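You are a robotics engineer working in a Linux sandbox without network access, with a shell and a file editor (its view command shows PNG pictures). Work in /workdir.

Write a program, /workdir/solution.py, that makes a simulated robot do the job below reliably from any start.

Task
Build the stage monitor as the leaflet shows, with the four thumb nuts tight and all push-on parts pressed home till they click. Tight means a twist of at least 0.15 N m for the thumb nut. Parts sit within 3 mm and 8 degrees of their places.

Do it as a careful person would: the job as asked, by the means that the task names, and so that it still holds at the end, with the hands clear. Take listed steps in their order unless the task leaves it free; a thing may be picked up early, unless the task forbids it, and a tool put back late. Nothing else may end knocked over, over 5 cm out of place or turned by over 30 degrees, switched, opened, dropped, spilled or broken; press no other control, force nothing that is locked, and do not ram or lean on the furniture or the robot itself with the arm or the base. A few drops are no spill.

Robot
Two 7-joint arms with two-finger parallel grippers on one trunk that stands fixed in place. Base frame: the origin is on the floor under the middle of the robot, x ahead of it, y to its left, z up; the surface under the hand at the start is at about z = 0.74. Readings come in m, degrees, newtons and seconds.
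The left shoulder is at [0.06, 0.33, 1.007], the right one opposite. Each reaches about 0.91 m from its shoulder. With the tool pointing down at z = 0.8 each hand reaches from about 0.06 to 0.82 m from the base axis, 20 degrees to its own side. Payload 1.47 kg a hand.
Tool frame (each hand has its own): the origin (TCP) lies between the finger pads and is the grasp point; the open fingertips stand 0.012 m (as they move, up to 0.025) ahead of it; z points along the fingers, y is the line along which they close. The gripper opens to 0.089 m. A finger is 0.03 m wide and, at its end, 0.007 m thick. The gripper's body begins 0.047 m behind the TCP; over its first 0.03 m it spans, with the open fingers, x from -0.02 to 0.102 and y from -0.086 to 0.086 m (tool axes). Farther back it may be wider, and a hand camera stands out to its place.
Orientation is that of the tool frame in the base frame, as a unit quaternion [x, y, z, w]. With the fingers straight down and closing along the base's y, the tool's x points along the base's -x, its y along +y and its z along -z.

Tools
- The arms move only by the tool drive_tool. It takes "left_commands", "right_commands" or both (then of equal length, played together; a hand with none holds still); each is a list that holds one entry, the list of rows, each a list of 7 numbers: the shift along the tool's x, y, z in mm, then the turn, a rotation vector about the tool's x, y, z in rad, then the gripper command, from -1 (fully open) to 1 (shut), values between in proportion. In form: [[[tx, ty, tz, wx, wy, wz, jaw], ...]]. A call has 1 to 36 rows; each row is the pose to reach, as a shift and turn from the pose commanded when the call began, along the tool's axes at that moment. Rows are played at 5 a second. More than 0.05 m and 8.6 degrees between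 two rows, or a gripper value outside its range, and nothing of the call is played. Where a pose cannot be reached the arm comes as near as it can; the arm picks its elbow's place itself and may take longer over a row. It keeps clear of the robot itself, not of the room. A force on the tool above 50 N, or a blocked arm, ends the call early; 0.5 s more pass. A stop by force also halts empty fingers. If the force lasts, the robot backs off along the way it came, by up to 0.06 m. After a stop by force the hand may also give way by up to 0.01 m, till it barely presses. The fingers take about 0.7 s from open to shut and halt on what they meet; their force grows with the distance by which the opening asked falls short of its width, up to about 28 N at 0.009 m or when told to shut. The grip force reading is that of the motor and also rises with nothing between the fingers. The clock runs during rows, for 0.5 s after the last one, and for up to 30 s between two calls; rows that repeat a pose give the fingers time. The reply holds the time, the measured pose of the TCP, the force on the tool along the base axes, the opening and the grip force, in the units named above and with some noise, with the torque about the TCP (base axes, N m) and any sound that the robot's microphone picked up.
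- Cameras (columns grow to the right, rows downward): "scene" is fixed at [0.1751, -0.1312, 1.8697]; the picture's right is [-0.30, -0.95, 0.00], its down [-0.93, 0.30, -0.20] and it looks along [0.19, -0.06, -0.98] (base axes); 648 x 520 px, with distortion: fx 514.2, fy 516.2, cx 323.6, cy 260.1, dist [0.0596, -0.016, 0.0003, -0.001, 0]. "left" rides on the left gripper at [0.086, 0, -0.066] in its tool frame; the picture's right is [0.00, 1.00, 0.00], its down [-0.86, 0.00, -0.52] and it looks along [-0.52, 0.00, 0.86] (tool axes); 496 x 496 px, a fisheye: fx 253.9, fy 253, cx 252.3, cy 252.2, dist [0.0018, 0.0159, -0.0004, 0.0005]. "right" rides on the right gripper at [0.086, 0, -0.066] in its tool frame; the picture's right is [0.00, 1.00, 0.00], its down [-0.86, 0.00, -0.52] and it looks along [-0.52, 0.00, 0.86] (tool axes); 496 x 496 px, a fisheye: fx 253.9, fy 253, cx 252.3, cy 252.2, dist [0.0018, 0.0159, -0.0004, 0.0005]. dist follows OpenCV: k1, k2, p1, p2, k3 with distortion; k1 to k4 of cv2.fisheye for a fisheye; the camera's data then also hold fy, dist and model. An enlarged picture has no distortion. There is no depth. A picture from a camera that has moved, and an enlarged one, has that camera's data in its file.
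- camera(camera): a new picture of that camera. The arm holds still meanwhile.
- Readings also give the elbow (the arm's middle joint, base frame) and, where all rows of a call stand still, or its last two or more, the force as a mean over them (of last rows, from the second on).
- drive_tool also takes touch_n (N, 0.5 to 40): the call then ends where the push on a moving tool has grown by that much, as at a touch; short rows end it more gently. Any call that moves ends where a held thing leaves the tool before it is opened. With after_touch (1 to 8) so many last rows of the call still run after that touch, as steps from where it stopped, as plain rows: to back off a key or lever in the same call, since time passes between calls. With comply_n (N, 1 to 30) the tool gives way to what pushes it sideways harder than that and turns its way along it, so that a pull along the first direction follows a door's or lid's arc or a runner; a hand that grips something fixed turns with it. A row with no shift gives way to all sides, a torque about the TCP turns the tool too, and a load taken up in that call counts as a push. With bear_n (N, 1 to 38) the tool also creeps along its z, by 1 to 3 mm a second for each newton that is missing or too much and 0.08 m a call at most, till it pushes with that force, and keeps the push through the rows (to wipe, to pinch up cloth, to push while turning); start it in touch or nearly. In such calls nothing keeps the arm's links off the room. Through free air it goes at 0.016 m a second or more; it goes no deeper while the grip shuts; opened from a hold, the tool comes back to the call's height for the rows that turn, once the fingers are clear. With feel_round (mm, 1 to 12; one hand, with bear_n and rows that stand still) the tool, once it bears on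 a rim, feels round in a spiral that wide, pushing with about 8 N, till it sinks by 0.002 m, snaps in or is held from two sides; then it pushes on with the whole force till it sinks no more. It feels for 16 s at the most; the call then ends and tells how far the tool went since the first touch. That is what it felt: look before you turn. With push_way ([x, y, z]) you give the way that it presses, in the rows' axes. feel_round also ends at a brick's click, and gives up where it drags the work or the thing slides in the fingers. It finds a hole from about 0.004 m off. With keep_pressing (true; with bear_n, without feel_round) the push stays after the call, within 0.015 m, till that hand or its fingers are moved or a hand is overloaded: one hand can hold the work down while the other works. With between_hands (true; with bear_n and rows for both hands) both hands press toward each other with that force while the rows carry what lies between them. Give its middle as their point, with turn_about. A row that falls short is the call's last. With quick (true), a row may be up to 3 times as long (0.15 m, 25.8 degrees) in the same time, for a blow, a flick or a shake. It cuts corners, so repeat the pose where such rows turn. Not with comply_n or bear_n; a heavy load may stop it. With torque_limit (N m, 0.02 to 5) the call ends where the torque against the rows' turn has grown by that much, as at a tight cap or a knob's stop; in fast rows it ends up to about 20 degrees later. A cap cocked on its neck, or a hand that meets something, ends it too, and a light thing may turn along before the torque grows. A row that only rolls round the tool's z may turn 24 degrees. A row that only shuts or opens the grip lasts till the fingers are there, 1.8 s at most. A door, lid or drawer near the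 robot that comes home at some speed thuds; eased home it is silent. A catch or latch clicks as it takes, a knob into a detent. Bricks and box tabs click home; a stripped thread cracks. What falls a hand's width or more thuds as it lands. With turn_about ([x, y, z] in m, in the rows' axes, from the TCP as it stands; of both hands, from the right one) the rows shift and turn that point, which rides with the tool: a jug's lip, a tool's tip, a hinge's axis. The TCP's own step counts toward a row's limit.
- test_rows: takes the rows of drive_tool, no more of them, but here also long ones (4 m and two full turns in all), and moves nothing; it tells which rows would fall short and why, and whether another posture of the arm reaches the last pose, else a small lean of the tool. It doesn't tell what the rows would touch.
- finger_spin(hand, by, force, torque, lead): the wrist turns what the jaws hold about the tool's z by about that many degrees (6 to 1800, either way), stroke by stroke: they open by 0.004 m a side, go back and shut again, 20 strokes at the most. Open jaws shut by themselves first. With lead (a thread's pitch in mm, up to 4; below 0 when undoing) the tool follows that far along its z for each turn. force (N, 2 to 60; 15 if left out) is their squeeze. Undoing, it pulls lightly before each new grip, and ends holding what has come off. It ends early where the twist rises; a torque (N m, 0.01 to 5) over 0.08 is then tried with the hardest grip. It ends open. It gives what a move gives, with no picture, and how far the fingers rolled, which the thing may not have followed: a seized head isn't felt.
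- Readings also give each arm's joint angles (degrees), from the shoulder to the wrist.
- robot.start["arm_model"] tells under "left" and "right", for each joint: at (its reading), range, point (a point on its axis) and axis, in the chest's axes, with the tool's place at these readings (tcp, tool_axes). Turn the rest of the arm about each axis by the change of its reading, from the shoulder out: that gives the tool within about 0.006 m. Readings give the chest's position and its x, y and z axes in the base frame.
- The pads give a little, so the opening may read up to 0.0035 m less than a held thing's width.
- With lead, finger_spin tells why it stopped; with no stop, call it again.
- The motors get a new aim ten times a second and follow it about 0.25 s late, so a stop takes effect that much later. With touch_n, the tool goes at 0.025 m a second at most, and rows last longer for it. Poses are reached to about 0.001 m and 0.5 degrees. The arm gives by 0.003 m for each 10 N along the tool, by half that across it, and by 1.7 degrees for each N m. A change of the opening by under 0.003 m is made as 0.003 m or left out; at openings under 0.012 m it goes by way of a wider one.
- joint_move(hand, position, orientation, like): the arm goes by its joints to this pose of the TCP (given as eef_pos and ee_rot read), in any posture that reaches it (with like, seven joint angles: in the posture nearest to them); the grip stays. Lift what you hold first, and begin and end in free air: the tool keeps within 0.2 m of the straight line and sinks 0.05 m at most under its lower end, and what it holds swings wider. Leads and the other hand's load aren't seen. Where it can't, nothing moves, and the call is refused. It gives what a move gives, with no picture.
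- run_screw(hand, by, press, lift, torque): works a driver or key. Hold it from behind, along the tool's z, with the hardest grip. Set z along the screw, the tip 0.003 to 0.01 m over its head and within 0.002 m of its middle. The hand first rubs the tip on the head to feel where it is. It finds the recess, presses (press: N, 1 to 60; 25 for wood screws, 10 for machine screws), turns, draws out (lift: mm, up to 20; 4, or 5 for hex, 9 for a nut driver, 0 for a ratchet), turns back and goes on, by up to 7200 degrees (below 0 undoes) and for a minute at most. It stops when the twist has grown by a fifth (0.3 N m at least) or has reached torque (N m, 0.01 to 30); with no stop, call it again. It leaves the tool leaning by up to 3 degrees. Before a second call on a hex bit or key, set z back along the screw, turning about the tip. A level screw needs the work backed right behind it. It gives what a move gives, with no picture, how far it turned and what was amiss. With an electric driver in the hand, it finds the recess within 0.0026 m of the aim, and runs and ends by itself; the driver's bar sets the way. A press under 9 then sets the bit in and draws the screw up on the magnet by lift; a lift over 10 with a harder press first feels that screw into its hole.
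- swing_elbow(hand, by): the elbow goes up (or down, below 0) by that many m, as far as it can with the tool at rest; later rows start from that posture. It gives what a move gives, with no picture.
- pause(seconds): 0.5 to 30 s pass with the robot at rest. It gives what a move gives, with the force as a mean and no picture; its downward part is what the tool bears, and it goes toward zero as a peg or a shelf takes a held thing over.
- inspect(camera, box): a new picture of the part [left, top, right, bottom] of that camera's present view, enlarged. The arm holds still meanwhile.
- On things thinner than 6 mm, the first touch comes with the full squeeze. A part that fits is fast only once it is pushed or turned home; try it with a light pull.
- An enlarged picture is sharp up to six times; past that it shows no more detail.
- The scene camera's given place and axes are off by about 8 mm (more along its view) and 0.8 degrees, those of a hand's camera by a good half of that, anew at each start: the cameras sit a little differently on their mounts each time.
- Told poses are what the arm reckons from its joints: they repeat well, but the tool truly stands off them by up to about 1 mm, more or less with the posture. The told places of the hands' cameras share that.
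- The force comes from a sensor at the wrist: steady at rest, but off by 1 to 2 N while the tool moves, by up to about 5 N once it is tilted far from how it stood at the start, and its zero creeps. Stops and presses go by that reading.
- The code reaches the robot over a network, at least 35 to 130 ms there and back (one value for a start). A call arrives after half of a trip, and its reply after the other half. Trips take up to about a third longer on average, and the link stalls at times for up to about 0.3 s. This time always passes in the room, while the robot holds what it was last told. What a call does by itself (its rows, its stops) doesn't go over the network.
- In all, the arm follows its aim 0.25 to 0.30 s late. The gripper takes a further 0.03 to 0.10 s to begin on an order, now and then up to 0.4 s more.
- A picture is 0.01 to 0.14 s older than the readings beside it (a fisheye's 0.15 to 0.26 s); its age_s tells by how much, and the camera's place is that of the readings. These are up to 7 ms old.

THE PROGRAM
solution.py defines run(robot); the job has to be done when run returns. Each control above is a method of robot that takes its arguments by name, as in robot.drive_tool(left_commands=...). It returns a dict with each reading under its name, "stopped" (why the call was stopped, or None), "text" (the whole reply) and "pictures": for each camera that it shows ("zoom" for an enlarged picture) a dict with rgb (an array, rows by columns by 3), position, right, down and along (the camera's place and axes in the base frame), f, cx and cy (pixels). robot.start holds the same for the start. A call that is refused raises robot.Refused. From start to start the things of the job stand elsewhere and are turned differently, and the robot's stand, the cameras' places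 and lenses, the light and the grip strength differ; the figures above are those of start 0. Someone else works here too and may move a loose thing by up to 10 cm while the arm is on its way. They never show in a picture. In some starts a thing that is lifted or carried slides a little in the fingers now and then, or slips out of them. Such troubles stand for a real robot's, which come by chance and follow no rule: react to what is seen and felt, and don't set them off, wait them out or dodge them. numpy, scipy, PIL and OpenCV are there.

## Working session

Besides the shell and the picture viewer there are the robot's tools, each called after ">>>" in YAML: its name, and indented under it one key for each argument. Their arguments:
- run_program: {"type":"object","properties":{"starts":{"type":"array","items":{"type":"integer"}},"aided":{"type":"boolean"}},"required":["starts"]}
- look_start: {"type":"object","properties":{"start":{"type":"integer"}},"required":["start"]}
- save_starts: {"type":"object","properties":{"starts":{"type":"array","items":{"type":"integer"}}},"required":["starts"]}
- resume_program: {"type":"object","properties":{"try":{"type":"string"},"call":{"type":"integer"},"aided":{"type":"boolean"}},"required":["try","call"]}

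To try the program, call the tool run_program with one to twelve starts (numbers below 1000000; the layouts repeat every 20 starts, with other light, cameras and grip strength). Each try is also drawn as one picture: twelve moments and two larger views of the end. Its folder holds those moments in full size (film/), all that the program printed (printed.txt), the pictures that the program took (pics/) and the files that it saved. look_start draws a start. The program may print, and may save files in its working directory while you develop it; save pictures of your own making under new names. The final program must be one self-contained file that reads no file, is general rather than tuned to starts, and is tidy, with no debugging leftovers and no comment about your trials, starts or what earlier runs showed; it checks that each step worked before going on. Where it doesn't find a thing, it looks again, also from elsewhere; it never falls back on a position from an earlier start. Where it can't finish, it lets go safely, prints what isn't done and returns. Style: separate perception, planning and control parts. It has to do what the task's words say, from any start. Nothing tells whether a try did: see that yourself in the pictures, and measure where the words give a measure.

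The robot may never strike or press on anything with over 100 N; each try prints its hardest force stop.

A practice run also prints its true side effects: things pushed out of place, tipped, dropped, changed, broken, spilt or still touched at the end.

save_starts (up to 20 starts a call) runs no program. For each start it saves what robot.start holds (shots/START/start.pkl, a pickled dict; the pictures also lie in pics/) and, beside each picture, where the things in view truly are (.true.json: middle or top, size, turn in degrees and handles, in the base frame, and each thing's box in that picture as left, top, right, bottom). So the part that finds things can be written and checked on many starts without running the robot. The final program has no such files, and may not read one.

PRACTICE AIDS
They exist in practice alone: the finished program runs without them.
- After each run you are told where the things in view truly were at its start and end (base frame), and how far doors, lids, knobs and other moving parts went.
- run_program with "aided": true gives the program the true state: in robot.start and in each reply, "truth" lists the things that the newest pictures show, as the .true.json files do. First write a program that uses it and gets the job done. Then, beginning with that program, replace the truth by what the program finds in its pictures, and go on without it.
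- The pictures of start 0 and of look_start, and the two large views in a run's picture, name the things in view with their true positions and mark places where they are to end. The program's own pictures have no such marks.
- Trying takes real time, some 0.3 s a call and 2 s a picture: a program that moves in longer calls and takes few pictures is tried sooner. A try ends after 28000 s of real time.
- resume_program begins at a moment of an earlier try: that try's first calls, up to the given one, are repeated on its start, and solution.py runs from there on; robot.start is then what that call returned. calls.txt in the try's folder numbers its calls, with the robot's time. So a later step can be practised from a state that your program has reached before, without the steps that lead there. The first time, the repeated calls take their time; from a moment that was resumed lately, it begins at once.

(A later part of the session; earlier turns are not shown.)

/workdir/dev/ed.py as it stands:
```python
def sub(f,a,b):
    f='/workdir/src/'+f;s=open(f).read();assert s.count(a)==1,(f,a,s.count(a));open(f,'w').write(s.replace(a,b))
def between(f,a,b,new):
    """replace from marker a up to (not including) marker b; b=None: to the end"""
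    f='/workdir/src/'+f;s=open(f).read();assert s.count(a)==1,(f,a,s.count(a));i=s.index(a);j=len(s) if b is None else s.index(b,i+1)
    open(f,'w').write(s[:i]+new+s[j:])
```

```bash
cd /workdir; cat src/c3_bench.py; echo ------------; cat dev/src_016/c3_bench.py; echo -----------; tail -80 /tmp/e.py
```

```text
FAINT_SUPPORT, AMPLE_SUPPORT = 0.35, 0.75


def clash(a, b, view):
    """Whether two things lay claim to the same spot of a picture."""
    def within(thing, other):
        core = view.project(thing.pose(thing.kind.core))
        return any(beyond_hull(view.project(piece), core) < 0 for piece in other.pieces)

    return (a.kind is b.kind or a.kind.size <= b.kind.size) and within(a, b) or (
        (a.kind is b.kind or b.kind.size < a.kind.size) and within(b, a))


class Bench:
    """What is known of the table: the cabinet, the leaflet, the trays and the parts."""

    def __init__(self):
        self.cabinet, self.leaflet = None, None
        self.trays = {}
        self.loose = []
        self.doubts = []  # loose things that are still to be seen from other sides
        self.phantoms = []  # what other sides did not bear out
        self.built = []  # the kind and seat of each part that is in place

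    def seat(self, place):
        return self.cabinet @ Pose(np.array(place) * MM)

    @property
    def fitted(self):
        return [Thing(kind, self.seat(place)) for kind, place in self.built]

    @property
    def tall(self):
        return [Thing(CABINET, self.cabinet), *filter(None, [self.leaflet])]

    def pieces(self, without=None):
        if self.cabinet is None:
            return []
        things = [*self.tall, *self.trays.values(), *self.loose, *self.fitted]
        return [self.cabinet(KEEP_OUT),
                *(piece for thing in things if thing is not without for piece in thing.pieces)]

    def of_kind(self, kind):
        return [thing for thing in self.loose if thing.kind is kind]

    def missing(self, kind):
        return kind.count - sum(thing.kind is kind for thing in self.loose + self.fitted)

    def forget(self, thing):
        self.loose = [other for other in self.loose if other is not thing]

    def level(self, point):
        """The height of the surface under a point."""
        if Thing(CABINET, self.cabinet).covers(point):
            return CABINET_TOP
        on_tray = any(tray.covers(point) for tray in self.trays.values())
        return TRAY_FLOOR if on_tray or not self.trays else TABLE

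    def sight_cabinet(self, view, point, in_front=()):
        """Takes the cabinet's pose anew, so that it agrees with this camera round the point.

        Tells whether the view bears it out.
        """
        level = Pose(self.cabinet.at_height(CABINET_TOP).p, turn_z(self.cabinet.heading))
        hiding = [level.local(piece) for thing in (*self.fitted, *in_front) for piece in thing.pieces]
        shown = replace(CABINET, patches=[replace(patch, behind=hiding) for patch in CABINET.patches])
        near, far = (adjust(Thing(shown, level), [view], Pose(point), spread, reach * MM)
                     for spread, reach in (((2, 2, 1, 0, 0, 0.5), 3), ((8, 8, 1, 0, 0, 3), 16)))
        now = far if far.support > near.support + 0.03 else near
        self.cabinet = now.pose
        return now.support > 0.45

    def sight_seat(self, kind, place, view):
        """The part as a close view shows it, if it sits in its seat."""
        starts = [Thing(kind.seated, self.seat(place).shifted(UP * rise)) for rise in (0, kind.proud)]
        fit = best(adjust(start, [view], Pose(start.middle), (2, 2, 1, 1, 1, 1), 3 * MM)
                   for start in starts)
        return Thing(kind, fit.pose, fit.support)

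    def is_seated(self, thing, place):
        """Whether a part stands straight in its seat, if not yet home."""
        seen = self.seat(place).inverse() @ thing.pose
        twist = seen.heading % (thing.kind.symmetry or 1)
        return (np.hypot(*seen(thing.kind.middle)[:2]) < 3.5 * MM and thing.tilt < 8
                and seen.p[2] < thing.kind.entry and min(twist, abs(thing.kind.symmetry - twist)) < 4)

    def in_plain_view(self, thing, view):
        """Whether the thing is in the work area, near enough, and hidden by nothing large."""
        middle, seen = thing.middle, view.camera.local(thing.middle)
        ray = np.linspace(middle, view.camera.p, 80)
        hidden = any(other.covers(ray[ray[:, 2] < other.top[2]]).any() for other in self.tall
                     if other.kind is LEAFLET or middle[2] < CABINET_TOP - 0.03)
        return (Thing(WORK_AREA, self.cabinet).covers(middle) and not hidden
                and angle_between(middle - view.camera.p, -UP) < 48
                and view.frames(view.pixels(seen)) and view.unhidden(seen, 0.01))

    def find_tray(self, camera, kind, centre):
        guesses = match(kind, camera.wide, np.r_[centre[:2], TABLE], 0.14, 0.3)[:3]
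        if guesses:
            view = camera.close_up(guesses[0])
            tray = best(refine(guess, [view], 0.008, rise=0.5) for guess in guesses)
            if tray.support > 0.25:
                self.trays[kind] = tray

    def check(self, camera):
        """Forgets the loose things that are no longer where they were."""
        for thing in self.loose:
            if self.in_plain_view(thing, camera.wide):
                now = refine(thing, [camera.close_up(thing)], 4 * MM, rise=1)
                if now.support < 0.5 * thing.support:
                    self.forget(thing)

    def search_racks(self, camera):
        """A bar can only stand upright in its rack."""
        for tray in self.trays.values():
            for seat in tray.kind.seats:
                guess = Thing(BAR, tray.pose @ Pose(np.array(seat) * MM))
                if self.missing(BAR) and self.in_plain_view(guess, camera.wide):
                    view = camera.close_up(guess)
                    thing = best(refine(Thing(BAR, guess.pose @ Pose((0, aside * MM, 0))), [view],
                                        2 * MM, rise=1) for aside in (0, -2, 2, -4, 4))
                    if thing.support > 0.6:
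                        self.admit(thing, camera.wide)

    def search(self, camera, kind, centre, thorough):
        """Looks for missing things of the kind on the level of centre, in the squares round it."""
        if kind is BAR:
            self.search_racks(camera)
        if not self.missing(kind):
            return
        half, wide, rests = 0.125, camera.wide, [*kind.rests, *kind.tumbles * thorough]
        guesses = [guess for x, y in itertools.product((-half, half), repeat=2)
                   for guess in match(kind, wide, centre + (x, y, 0), half, 0.3, rests)]
        on_top = centre[2] > CABINET_TOP - 0.01
        looks, tried, faint = self.missing(kind) + 5, [], []
        for guess in sorted(guesses, key=lambda guess: -guess.support):
            if len(tried) == looks or not self.missing(kind):
                break
            known = [thing for thing in self.loose + self.fitted + self.phantoms
                     if thing.kind is kind or thing.support > AMPLE_SUPPORT
                     and (thing.kind.size < 0.05 or not on_top)]
            level = self.level(guess.pose(kind.core))
            if ((level == CABINET_TOP) == on_top and self.in_plain_view(guess, wide)
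                    and not any(clash(guess, other, wide) for other in known + tried)):
                tried.append(guess)
                for thing in identify(kind, camera.close_up(guess), guess.middle, level, rests)[:1]:
                    if thing.support > AMPLE_SUPPORT and not thorough:
                        self.admit(thing, wide)
                    elif thing.support > FAINT_SUPPORT:
                        faint.append(thing)
        self.doubts += sorted(faint, key=lambda thing: -thing.support)[:self.missing(kind) + 1]

    def admit(self, thing, view):
        """Takes the thing in, in place of any that explain the same spot less well."""
        rivals = [other for other in self.loose if clash(thing, other, view)]
        if self.missing(thing.kind) and all(other.support < thing.support - 0.1 for other in rivals):
            self.loose = [other for other in self.loose if other not in rivals] + [thing]


------------
class Camera:
    """The camera of one hand, with what has been learnt about its mount and its colours."""

    def __init__(self, robot, side):
        self.robot, self.side = robot, side
        self.mount, self.gains = np.zeros(6), np.ones(3)
        self.wide = None

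    def glance(self, tool, gap):
        picture = self.robot.camera(camera=self.side)["pictures"][self.side]
        self.wide = View(picture, tool, gap, self.mount, self.gains)
        return self.wide

    def zoom(self, point, half):
        """An enlarged view of a ball round the point, from where the last glance was taken."""
        wide, edge = self.wide, len(self.wide.rgb)
        seen = wide.camera.local(point)
        pixels = wide.pixels(seen + ring(half / MM, 0) @ turn_onto(UP, unit(seen)).T)
        radius = np.clip(np.ptp(pixels, axis=0).max() / 2, 0.07 * edge, 0.36 * edge)
        centre = np.clip((pixels.min(0) + pixels.max(0)) / 2, radius, edge - radius)
        box = [int(value) for value in (*(centre - radius), *(centre + radius))]
        picture = self.robot.inspect(camera=self.side, box=box)["pictures"]["zoom"]
        return View(picture, wide.tool, wide.gap, self.mount, self.gains)

    def close_up(self, thing):
        return self.zoom(thing.middle, thing.kind.size + 0.015)


LEAST_SUPPORT, AMPLE_SUPPORT = 0.42, 0.72


def clash(a, b, view):
    """Whether two things lay claim to the same spot of a picture."""
    def within(thing, other):
        core = view.project(thing.pose(thing.kind.core))
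        return any(beyond_hull(view.project(piece), core) < 0 for piece in other.pieces)

    return (a.kind is b.kind or a.kind.size <= b.kind.size) and within(a, b) or (
        (a.kind is b.kind or b.kind.size < a.kind.size) and within(b, a))


class Bench:
    """What is known of the table: the cabinet, the trays, the parts and other tall things."""

    def __init__(self):
        self.cabinet = None
        self.trays = {}
        self.clutter = []
        self.loose = []
        self.built = []  # the kind and seat of each part that is in place

    def seat(self, place):
        return self.cabinet @ Pose(np.array(place) * MM)

    @property
    def fitted(self):
        return [Thing(kind, self.seat(place)) for kind, place in self.built]

    def pieces(self, without=None):
        things = [Thing(CABINET, self.cabinet), *self.trays.values(), *self.loose, *self.fitted]
        return [piece for thing in things if thing is not without
                for piece in thing.pieces] + self.clutter

    def of_kind(self, kind):
        return [thing for thing in self.loose if thing.kind is kind]

    def missing(self, kind):
        return kind.count - sum(thing.kind is kind for thing in self.loose + self.fitted)

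    def over_cabinet(self, points, margin=0.0):
        return (abs(self.cabinet.local(points)[..., :2]) < CABINET.corners[:, :2].max(0) + margin).all(-1)

    def level(self, point):
        """The height of the surface under a point."""
        if self.over_cabinet(point):
            return CABINET_TOP
        on_tray = any((abs(tray.pose.local(point)[:2]) < tray.kind.corners[:, :2].max(0)).all()
                      for tray in self.trays.values())
        return TRAY_FLOOR if on_tray or not self.trays else TABLE

    def sight_cabinet(self, views, point):
        """Takes the cabinet's pose anew, so that it agrees with this camera round the point."""
        level = Pose(self.cabinet.at_height(CABINET_TOP).p, turn_z(self.cabinet.heading))
        now = adjust(Thing(CABINET, level), views, Pose(point), (2, 2, 1, 0, 0, 0.5), 3 * MM)
        self.cabinet = now.pose
        return now.support

    def in_plain_view(self, thing, view):
        """Whether neither the hand nor the cabinet hides the thing, and it is near enough."""
        middle, seen = thing.middle, view.camera.local(thing.middle)
        ray = np.linspace(middle, view.camera.p, 80)
        behind = middle[2] < CABINET_TOP and self.over_cabinet(ray[ray[:, 2] < CABINET_TOP + 0.03]).any()
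        return (not behind and angle_between(middle - view.camera.p, -UP) < 48
                and view.frames(view.pixels(seen)) and view.unhidden(seen, 0.01))

    def find_tray(self, camera, kind, centre):
        guesses = match(kind, camera.wide, np.r_[centre[:2], TABLE], 0.14, 0.25)[:3]
        if guesses:
            view = camera.close_up(guesses[0])
            tray = max((refine(guess, [view], 0.008, rise=0.5) for guess in guesses),
                       key=lambda thing: thing.support)
            if tray.support > 0.3:
                self.trays[kind] = tray

    def check(self, camera):
        """Forgets the loose things that are no longer where they were."""
        for thing in list(self.loose):
            if self.in_plain_view(thing, camera.wide):
                now = refine(thing, [camera.close_up(thing)], 4 * MM, rise=1)
                if now.support < max(thing.support - 0.25, LEAST_SUPPORT):
                    self.loose.remove(thing)
                else:
                    thing.pose = now.pose

    def search_racks(self, camera):
        """A bar can only stand upright in its rack."""
        for tray in self.trays.values():
            for seat in tray.kind.seats:
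                guess = Thing(BAR, tray.pose @ Pose(np.array(seat) * MM))
                if self.missing(BAR) and self.in_plain_view(guess, camera.wide):
                    thing = refine(guess, [camera.close_up(guess)], 2 * MM, rise=1)
                    if thing.support > 0.6:
                        self.admit(thing, camera.wide)

    def search(self, camera, kind, centre):
        """Looks for missing things of the kind on the level of centre, in the squares round it."""
        if kind is BAR:
            self.search_racks(camera)
        if not self.missing(kind):
            return
        half, wide = 0.125, camera.wide
        guesses = [guess for x, y in itertools.product((-half, half), repeat=2)
                   for guess in match(kind, wide, centre + (x, y, 0), half, 0.3)]
        on_top = centre[2] > CABINET_TOP - 0.01
        looks, tried, doubtful = self.missing(kind) + 5, [], []
        for guess in sorted(guesses, key=lambda guess: -guess.support):
            if len(tried) == looks or not self.missing(kind):
                break
            known = [thing for thing in self.loose + self.fitted
                     if thing.support > AMPLE_SUPPORT or thing.kind.size >= 1.5 * kind.size
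                     or thing.kind is kind]
            if (self.over_cabinet(guess.middle) == on_top and self.in_plain_view(guess, wide)
                    and not any(clash(guess, other, wide) for other in known + tried)):
                tried.append(guess)
                level = self.level(guess.pose(kind.core))
                fits = identify(kind, camera.close_up(guess), guess.middle, level)
                for thing in fits[:1]:
                    if thing.support > AMPLE_SUPPORT:
                        self.admit(thing, camera.wide)
                    elif thing.support > LEAST_SUPPORT + 0.15 * on_top:
                        doubtful.append(thing)
        for thing in sorted(doubtful, key=lambda thing: -thing.support):
            self.admit(thing, camera.wide)

    def admit(self, thing, view):
        """Takes the thing in, in place of any that explain the same spot less well."""
        rivals = [other for other in self.loose + self.fitted if clash(thing, other, view)]
        if self.missing(thing.kind) and all(other.support < thing.support - 0.1 for other in rivals):
            self.loose = [other for other in self.loose if other not in rivals] + [thing]


-----------
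''')
sub(f,'''        return (abs(self.misses(seen)) < 0.7 * MM) @ self.weights / max(self.weights.sum(), 0.3)''',
'''        tolerance = 0.7 * np.maximum(np.linalg.norm(seen(self.points), axis=1) / self.view.focal[0], MM)
        return (abs(self.misses(seen)) < tolerance) @ self.weights / max(self.weights.sum(), 0.3)''')
sub(f,'''    return Thing(thing.kind, pivot.nudged(x) @ offset, support.min())
''','''    return Thing(thing.kind, pivot.nudged(x) @ offset, min(support.mean(), support[-1]))


def best(things):
    return max(things, key=lambda thing: thing.support)
''')

f='c2_find.py'
sub(f,'''    span = kind.symmetry or (0 if tilt % 180 == 0 else 360)
''','''    span = 360 if tilt % 180 else kind.symmetry
''')
sub(f,'''    drawn = {patch.tone: np.zeros((2 * wing + 1,) * 2, complex) for patch in kind.looks(pose)}
    for patch in kind.looks(pose):
''','''    patches = [patch for patch in kind.looks(pose) if patch.shows_to(pose.local(eye))]
    drawn = {patch.tone: np.zeros((2 * wing + 1,) * 2, complex) for patch in patches}
    for patch in patches:
''')
between(f,'def identify(','class Camera:','''def identify(kind, view, point, level, rests):
    """Fits of the kind, at rest on that level, where a close view shows the point; best first."""
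    fits, ray = [], point - view.camera.p
    for rest in rests:
        height = next(resting_poses(kind, rest, UP * level))(kind.middle)[2]
        centre = point + ray * (height - point[2]) / ray[2]
        guesses = match(kind, view, np.r_[centre[:2], level], 0.008 + kind.size / 5, 0.2, [rest])
        fits += [refine(guess, [view], 2.2 * kind.grain) for guess in guesses[:3]
                 if guess.support > guesses[0].support - 0.15]
    return sorted(fits, key=oddness)


def oddness(thing):
    """Lower for a better fit; of two that look alike, the one that is the right way up wins."""
    return thing.tilt / 1800 - thing.support


def triangulate(thing, views, level):
    """The thing in whatever pose agrees best with close views from several sides."""
    kind, starts = thing.kind, [thing]
    rests = [(tilt, 0) for tilt in range(0, 181, 20) if tilt < max(kind.rests + kind.tumbles)[0] + 20]
    for view in views:
        for fit in identify(kind, view, thing.middle, level, rests)[:3]:
            nearer = unit(view.camera.p - fit.middle)
            starts += [Thing(kind, fit.pose.shifted(nearer * step * MM)) for step in (0, 6, 12, 20)]
    fits = [adjust(start, views, Pose(start.middle), (5, 5, 5, 15, 15, 15), 4 * MM) for start in starts]
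    return min(fits, key=oddness)


def find_leaflet(views, cabinet):
    """The leaflet that stands behind the cabinet, known by its white margins, or None."""
    grain, half = 4 * MM, 0.32
    centre = cabinet.at_height(TABLE).p + (0.14 + half, 0, 0)
    margins = False
    for view in views:
        rgb, shown = plan_view(view, centre, half, grain)
        level = rgb.min(-1)
        grey = shown & (level > 0.8 * rgb.max(-1)) & (level > 0.6 * WOOD.min())
        busy = cv2.morphologyEx(np.log(level + 20), cv2.MORPH_GRADIENT, np.ones((3, 3))) > 0.15
        thin = level > 1.25 * cv2.morphologyEx(level, cv2.MORPH_OPEN, np.ones((9, 9)))
        margins |= grey & busy & thin
    groups = ndimage.label(ndimage.binary_dilation(margins, iterations=2))[0] * margins
    sizes = np.bincount(groups.ravel())[1:]
    if not len(sizes) or sizes.max() < 300:
        return None
    cells = np.argwhere(groups == sizes.argmax() + 1)[:, ::-1] - len(margins) // 2
    points = centre + np.c_[cells * grain, np.zeros(len(cells))]

    def foot(heading):
        local = points @ turn_z(heading)
        return local[local[:, 0] < np.percentile(local[:, 0], 0.3) + 0.012]

    heading = max(np.arange(-35, 35.1, 0.5), key=lambda heading: len(foot(heading)))
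    low, high = foot(heading).min(0), foot(heading).max(0)
    return Thing(LEAFLET, Pose(R=turn_z(heading)) @ Pose((low[0], (low[1] + high[1]) / 2, TABLE)))


''')
```

```bash
cd /workdir; cat src/d1_kin.py src/d2_plan.py
```

```text
# ======================================================================================
# Planning
# ======================================================================================

SWING_HEIGHT = CABINET_TOP + 0.08  # an empty hand stays above this when it moves by its joints
MEETING = (0.42, 0.0, 0.98)  # where one hand passes a thing to the other


class Mishap(Exception):
    """A step did not go as planned."""


class Arm:
    """The joint chain of one arm, to foresee which poses it reaches and in what posture."""

    def __init__(self, start, side):
        model = start["arm_model"][side]
        chest = Pose(start["chest position"], np.transpose(start["chest axes"]))
        self.side, self.mirror = side, 1 if side == "right" else -1
        self.rest, self.limits = np.array(model["at"]), np.array(model["range"])
        self.points, self.axes = chest(model["point"]), unit(model["axis"]) @ chest.R.T
        axes = Rotation.from_matrix(np.transpose(model["tool_axes"])).as_matrix()
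        self.tool = chest @ Pose(model["tcp"], axes)
        self.shoulder = self.points[0]

    def forward(self, joints):
        """For rows of joint angles: the tool's place and axes, and each joint's point and axis."""
        R, p, points, axes = np.tile(np.eye(3), (len(joints), 1, 1)), 0, [], []
        for point, axis, angles in zip(self.points, self.axes, np.radians(joints - self.rest).T):
            points.append(R @ point + p)
            axes.append(R @ axis)
            K = np.cross(np.eye(3), axis)
            R = R @ (np.eye(3) + np.multiply.outer(np.sin(angles), K)
                     + np.multiply.outer(1 - np.cos(angles), K @ K))
            p = points[-1] - R @ point
        return R @ self.tool.p + p, R @ self.tool.R, np.stack(points, 1), np.stack(axes, 1)

    def solve(self, places, turns, joints):
        """Joint angles near the given ones, the third kept, for rows of tool poses; else NaN."""
        joints, free, open_rows = joints.copy(), [0, 1, 3, 4, 5, 6], np.arange(len(joints))
        for _ in range(25):
            p, R, points, axes = self.forward(joints[open_rows])
            twists = Rotation.from_matrix(turns[open_rows] @ R.transpose(0, 2, 1)).as_rotvec()
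            errors = np.c_[places[open_rows] - p, 0.3 * twists]
            J = np.dstack([np.cross(axes, p[:, None] - points), 0.3 * axes])[:, free]
            steps = np.degrees(np.linalg.solve(J @ J.transpose(0, 2, 1) + 1e-4 * np.eye(6),
                                               J @ errors[..., None])[..., 0])
            steps *= 25 / np.maximum(abs(steps).max(1, keepdims=True), 25)
            joints[np.ix_(open_rows, free)] += steps
            open_rows = open_rows[np.linalg.norm(errors, axis=1) > 3e-4]
            if not len(open_rows):
                break
        joints[open_rows] = np.nan
        return wrap(joints)

    def strain(self, joints):
        """0 for an easy posture, more near the joints' limits or a straight elbow, or infinite."""
        room = np.minimum(joints - self.limits[:, 0], self.limits[:, 1] - joints)
        room[:, 3] = np.minimum(room[:, 3], (joints[:, 3] - 20) / 2)
        room = room.min(1)
        strain = np.maximum(30 - room, 0) ** 2 / 200 + abs(joints[:, 2]) / 45
        return np.where(room > 5, strain, np.inf)

    def postures(self, poses):
        """For each tool pose the easiest joint angles, and their strain."""
        swivels = np.array([0, -25, 25, -50, 50])
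        places = np.repeat([pose.p for pose in poses], len(swivels), 0)
        turns = np.repeat([pose.R for pose in poses], len(swivels), 0)
        reach = places - 0.25 * turns[:, :, 2] - self.shoulder
        level = turns[:, :, 0] - turns[:, :, 2] * turns[:, 2:, 0] / (turns[:, 2:, 2] - 1.001)
        joints = np.tile([0.0, 0, 0, 110, 0, 70, 0], (len(places), 1))
        joints[:, 2] = np.tile(swivels, len(poses))
        joints[:, 0] = self.mirror * bearing(reach.T) - joints[:, 2]
        joints[:, 6] = wrap(self.mirror * (bearing(reach.T) - bearing(level.T)))
        joints = self.solve(places, turns, joints)
        strain = self.strain(joints).reshape(len(poses), -1)
        best = np.arange(len(poses)) * len(swivels) + strain.argmin(1)
        return joints[best], strain.min(1)

    def posture(self, pose):
        joints, strain = self.postures([pose])
        return joints[0] if np.isfinite(strain[0]) else None


class Relief:
    """The height of everything on the table, on a grid of millimetres."""

    CORNER, SHAPE = np.array([0.0, -1.0]), (1500, 1000)
    MARGIN_COSTS = {1: 3.0, 3: 1.0, 5: 0.3, 9: 0.0}  # of passing things so many mm away

    def __init__(self, pieces):
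        heights = np.full(self.SHAPE, TABLE, np.float32)
        for piece in sorted(pieces, key=lambda piece: piece[:, 2].max()):
            hull = cv2.convexHull(np.int32((piece[:, :2] - self.CORNER) / MM * 16))
            cv2.fillConvexPoly(heights, hull, float(piece[:, 2].max()), shift=4)
        self.heights = heights
        self.widened = {
            margin: cv2.dilate(heights, cv2.getStructuringElement(cv2.MORPH_ELLIPSE, (2 * margin + 1,) * 2))
            for margin in self.MARGIN_COSTS}

    def cells(self, points):
        columns, rows = np.moveaxis(np.rint((points[..., :2] - self.CORNER) / MM).astype(int), -1, 0)
        return np.clip(rows, 0, self.SHAPE[0] - 1), np.clip(columns, 0, self.SHAPE[1] - 1)

    def lifts(self, poses, shape):
        """For each margin and pose, how far the shape must be lifted to be clear of everything."""
        points = np.array([pose(shape) for pose in poses])
        cells = self.cells(points)
        return np.array([(heights[cells] - points[..., 2]).max(1)
                         for heights in self.widened.values()])

    def free_spot(self, tray):
        """The point of a tray's floor that is farthest from everything in it."""
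        points = tray.pose(block(range(-110, 61, 5), range(-90, 91, 5), (5,)))
        room = cv2.distanceTransform(np.uint8(self.heights < TRAY_FLOOR + 2 * MM), cv2.DIST_L2, 5)
        return points[room[self.cells(points)].argmax()]


def skin(pieces, spacing):
    """Points all over the surfaces of convex pieces, about that far apart."""
    points = []
    for piece in pieces:
        for a, b, c in piece[ConvexHull(piece, qhull_options="QJ").simplices]:
            n = int(np.linalg.norm([b - a, c - b, a - c], axis=1).max() / spacing) + 1
            points += [a + (b - a) * i / n + (c - a) * j / n
                       for i in range(n + 1) for j in range(n + 1 - i)]
    points = np.array(points)
    return points[np.unique(np.rint(points / spacing * 1.5), axis=0, return_index=True)[1]]


@cache
def hand_shape(*gaps):
    """Points on the hand with its fingers at each of the openings."""
    fingers = [finger_pieces(gap) for gap in gaps]
    return np.vstack([skin(HAND_BODY, 0.018), *(skin(pieces[4:], 0.012) for pieces in fingers),
                      *(skin(pieces[:4], 0.007) for pieces in fingers),
                      *(piece for pieces in fingers for piece in pieces)])


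@dataclass
class Grip:
    """A way to hold a thing: the tool's pose in its frame, and the opening round it."""
    tool: Pose
    gap: float
    cost: float


@dataclass
class Stance:
    """A place for the tool, which has to stay higher by lift to be clear."""
    tool: Pose
    joints: np.ndarray
    lift: float
    cost: float


@dataclass
class Move:
    side: str
    thing: Thing
    grip: Grip
    pick: Stance
    put: Stance
    cost: float

    @property
    def aim(self):
        """The thing's pose at the end."""
        return self.put.tool @ self.pick.tool.inverse() @ self.thing.pose


def gripping(kind, axes, hold, offset=0.0, depth=None):
    """The tool's pose with the hold on its pads, offset along x and depth behind the tips."""
    on_pad = (offset, 0, fingertip(kind.width) - (kind.depth if depth is None else depth))
    return Pose(np.array(hold) * MM - axes @ on_pad, axes)


def grips(thing):
    """The ways to hold a thing as it lies, the surest first."""
    kind, found = thing.kind, []
    lying = 45 < thing.tilt < 135
    base = 90 if lying else 0 if thing.tilt < 45 else 180
    for heading, lean, side, offset, deeper, spare in itertools.product(
            kind.headings, (0, 12, -12, 25, -25, 40, 55), (1, -1) if lying else (1,),
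            (0, 4, -4, 8, -8, 11, -11), (0, 4) if lying else (0, -2.5, -4.7), (10, 6)):
        if deeper >= 0 or kind.hold[:2] == (0, 0):
            tool = gripping(kind, facing(heading, lean + side * base), kind.hold,
                            offset * MM, kind.depth + deeper * MM)
            cost = (abs(lean) / (80 if lying else 12) + (offset / 11) ** 2 * (0.6 if lying else 1.5)
                    + (0.1 if deeper > 0 else deeper ** 2 / 10) + (10 - spare) * 0.2
                    + (0.8 if side < 0 else 0))
            found.append(Grip(tool, kind.width + spare * MM, cost))
    return sorted(found, key=lambda grip: grip.cost)


def flat_grips(bar):
    """The ways to take a lying bar from above, with its legs toward the tool's -y."""
    axes = facing(bar.pose.heading)
    axes = bar.pose.R.T @ (axes if axes[:, 1] @ bar.pose.axis > 0 else turn_z(180) @ axes)
    found = [Grip(gripping(BAR, axes, (along * np.sign(axes[0, 0]), 0, BAR.hold[2]), 0, depth * MM),
                  BAR.width + spare * MM, abs(along - 22) / 25 + (7 - depth) / 4 + (10 - spare) * 0.2)
             for along in (22, 32, 42, -22, -32, -42) for depth in (7, 4, 2.5) for spare in (10, 6)]
    return sorted(found, key=lambda grip: grip.cost)


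def alike(kind, pose):
    """The poses that the kind's symmetry makes the same as this one."""
    if not kind.symmetry and abs(pose.axis[2]) < 0.9:
        level = unit(np.cross(UP, pose.axis))
        pose = Pose(pose.p, np.transpose([level, np.cross(pose.axis, level), pose.axis]))
    return [pose @ Pose(R=turn_z(angle)) for angle in range(0, 360, kind.symmetry or 15)]


def stances(arm, relief, tools, shape, leeway=0.0):
    """Those of the tool's poses in which the shape is clear, if lifted by leeway at most."""
    tools = [tool for tool in tools if abs(tool.R[2, 1]) < 0.12 and tool.axis[2] < 0.2]
    if not tools:
        return []
    lifts = np.maximum(relief.lifts(tools, shape) + 0.8 * MM, 0)
    costs = np.array([*Relief.MARGIN_COSTS.values()])[:, None] + lifts / max(leeway, MM)
    costs[lifts > leeway] = np.inf
    clear = [(tool, lifts[costs[:, k].argmin(), k], costs[:, k].min())
             for k, tool in enumerate(tools) if np.isfinite(costs[:, k].min())]
    if not clear:
        return []
    joints, strain = arm.postures([tool.shifted(UP * rise) for rise in (0, 0.07) for tool, _, _ in clear])
    strain = strain.reshape(2, -1).max(0)
    strain[~(abs(joints[:len(clear), 6] - joints[len(clear):, 6]) < 60)] = np.inf
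    return [Stance(tool, q, lift, cost + load)
            for (tool, lift, cost), q, load in zip(clear, joints, strain) if np.isfinite(load)]


def sight_line(thing, grip):
    """Points between the camera and a thing that is about to be gripped, in the tool's frame."""
    hold = grip.tool.local(np.array(thing.kind.hold) * MM)
    return np.linspace(hold, LENS - (0, 0, 0.025), 16)[3:]


class Planner:
    """Chooses hands, grips and ways that keep clear of what the bench is known to hold."""

    def __init__(self, arms, bench):
        self.arms, self.bench = arms, bench
        self.chance, self.daring = np.random.default_rng(0), 0.0

    def whim(self):
        """A random cost that grows with daring, so that a failed way is not tried over and over."""
        return self.daring * self.chance.random()

    def sides(self, point):
        """The hands in the order of their nearness to a point, each with a cost for using it."""
        near, far = ("left", "right") if self.bench.cabinet.local(point)[1] > 0 else ("right", "left")
        return (near, 0.0), (far, 2.0 if abs(self.bench.cabinet.local(point)[1]) < 0.22 else np.inf)

    def move(self, thing, goal, leeway, relief=None, bound=np.inf):
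        """The cheapest way to take the thing to the goal in one grip, or None."""
        kind, best = thing.kind, None
        relief = relief or Relief(self.bench.pieces(without=thing))
        for grip in grips(thing):
            if grip.cost > bound - 0.3:
                break
            shape = hand_shape(kind.width, grip.gap)
            for side, cost in self.sides(thing.middle):
                if grip.cost + cost >= bound - 0.3:
                    break
                picks = stances(self.arms[side], relief,
                                [pose @ grip.tool for pose in alike(kind, thing.pose)],
                                np.vstack([shape, sight_line(thing, grip)]))
                puts = picks and stances(self.arms[side], relief,
                                         [pose @ grip.tool for pose in alike(kind, goal)], shape, leeway)
                for stance in picks + puts:
                    stance.cost += self.whim()
                for pick, put in itertools.product(picks, puts):
                    total = (grip.cost + cost + pick.cost + put.cost
                             + abs(pick.joints - put.joints).max() / 400)
                    if total < bound:
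                        best, bound = Move(side, thing, grip, pick, put, total), total
        return best

    def to_seat(self, thing, seat, relief=None, bound=np.inf):
        return self.move(thing, seat, thing.kind.engaged - 2 * MM, relief, bound)

    def detour(self, thing, seat):
        """A move to a free spot from which the thing is easier to take to its seat, or None."""
        kind, best, bound = thing.kind, None, np.inf
        relief = Relief(self.bench.pieces(without=thing))
        for tray in self.bench.trays.values():
            spot = relief.free_spot(tray)
            for rest in [rest for rest in kind.rests if rest[0] < 135 and not rest[1]]:
                poses = list(resting_poses(kind, rest, spot))
                for pose in poses[::len(poses) // 8 or 1]:
                    first = self.move(thing, pose, 3 * MM, relief, min(bound, 12))
                    second = first and self.to_seat(Thing(kind, pose), seat, relief,
                                                    min(bound - first.cost, 6))
                    if second:
                        best, bound = first, first.cost + second.cost
            if best:
                return best
        return None

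    def free_stance(self, side, tool):
        joints, strain = self.arms[side].postures([tool])
        return Stance(tool, joints[0], 0, strain[0])

    def relay(self, bar, seat):
        """Two moves for a lying bar: one hand holds it up, the other takes it to its seat."""
        relief = Relief(self.bench.pieces(without=bar))
        (giver, _), (taker, _) = self.sides(bar.middle)
        heading = 0 if giver == "left" else 180
        for grip in sorted(flat_grips(bar), key=lambda grip: grip.cost + self.whim()):
            picks = stances(self.arms[giver], relief, [bar.pose @ grip.tool],
                            hand_shape(BAR.width, grip.gap))
            if not picks:
                continue
            offer = self.free_stance(giver, Pose(MEETING, facing(heading, roll=-45)))
            offered = Thing(BAR, offer.tool @ grip.tool.inverse())
            hold = (-BAR.hold[0] * np.sign(grip.tool.p[0]), 0, BAR.hold[2])
            other = Grip(gripping(BAR, facing(180 if grip.tool.R[0, 0] > 0 else 0), hold), 0.02, 0)
            take = self.free_stance(taker, offered.pose @ other.tool)
            puts = stances(self.arms[taker], relief, [pose @ other.tool for pose in alike(BAR, seat)],
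                           hand_shape(BAR.width, other.gap), BAR.engaged - 2 * MM)
            if puts and np.isfinite(offer.cost + take.cost):
                put = min(puts, key=lambda put: put.cost + abs(put.joints - take.joints).max() / 400)
                return (Move(giver, bar, grip, picks[0], offer, 0),
                        Move(taker, offered, other, take, put, 0))
        return None

    def pressing(self, side, thing):
        """The best stance with the fingertips on top of a part in its seat, or None."""
        kind = thing.kind
        top = thing.pose(UP * kind.corners[:, 2].max()) + UP * fingertip(kind.press_gap)
        found = stances(self.arms[side], Relief(self.bench.pieces()),
                        [Pose(top, facing(thing.pose.heading + h)) for h in range(0, 360, 15)],
                        hand_shape(kind.press_gap))
        return min(found, key=lambda stance: stance.cost + self.whim(), default=None)

    def route(self, side, start, joints, goal, goal_joints, shape):
        """Poses that carry the shape from start to goal, low but clear of everything between."""
        count = 3 * int(max(np.linalg.norm(goal.p - start.p) / 0.03,
                            np.linalg.norm(goal_joints - joints) / 6) + 2) + 1
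        turns = self.arms[side].forward(np.linspace(joints, goal_joints, count))[1]
        turns[[0, -1]] = start.R, goal.R
        poses = [Pose(p, R) for p, R in zip(np.linspace(start.p, goal.p, count), turns)]
        pieces = [piece for piece in self.bench.pieces() if piece[:, 2].max() < 1.0]
        lifts = np.maximum(Relief(pieces).lifts(poses, shape)[-1] + 0.012, 0)
        heights = np.array([pose.p[2] for pose in poses]) + lifts
        outline_points = np.r_[np.c_[np.arange(count), heights], [[0, 0], [count - 1, 0]]]
        arch = np.sort([k for k in ConvexHull(outline_points).vertices if k < count])
        heights = np.interp(np.arange(count), arch, heights[arch])
        corners = [start, *(pose.at_height(z) for pose, z in zip(poses[::3], heights[::3])), goal]
        return [pose for a, b in zip(corners, corners[1:]) for pose in line(a, b, 0.04)]

    def gate(self, side, pose, gap):
        """A reachable pose like this one, high enough to swing to, and its joint angles."""
        arm = self.arms[side]
        pose = pose.shifted(UP * max(SWING_HEIGHT - pose(hand_shape(gap))[:, 2].min(), 0))
        inward = unit((arm.shoulder - pose.p) * (1, 1, 0))
        poses = [pose.shifted(inward * distance) for distance in np.arange(0, 0.2, 0.025)]
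        joints, strain = arm.postures(poses)
        best = np.argmin(strain + np.arange(len(poses)))
        if not np.isfinite(strain[best]):
            raise Mishap(f"the {side} hand cannot get there")
        return poses[best], joints[best]

    def parking(self, side):
        """A pose that leaves the cabinet and the far tray to the other hand, and its joint angles."""
        middle = self.bench.cabinet.p[1] if self.bench.cabinet else -0.2
        pose = Pose((0.3, middle - 0.43 * self.arms[side].mirror, 1.05), facing(180))
        return pose, self.arms[side].posture(pose)

    def vantage(self, side, target, heading, height):
        """A pose that looks down on the target, leaning as far as reach needs, and its joints."""
        arm, R = self.arms[side], facing(heading)
        axis = np.cross(unit((target - arm.shoulder) * (1, 1, 0)), UP)
        offset = UP * (height - target[2]) - 0.02 * R[:, 0]
        leans = [turn(axis * np.radians(lean)) for lean in range(0, 41, 8)]
        poses = [Pose(target + lean @ offset, lean @ R) for lean in leans]
        joints, strain = arm.postures(poses)
        best = np.argmin(strain + np.arange(len(poses)))
        return (poses[best], joints[best]) if np.isfinite(strain[best]) else None
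```

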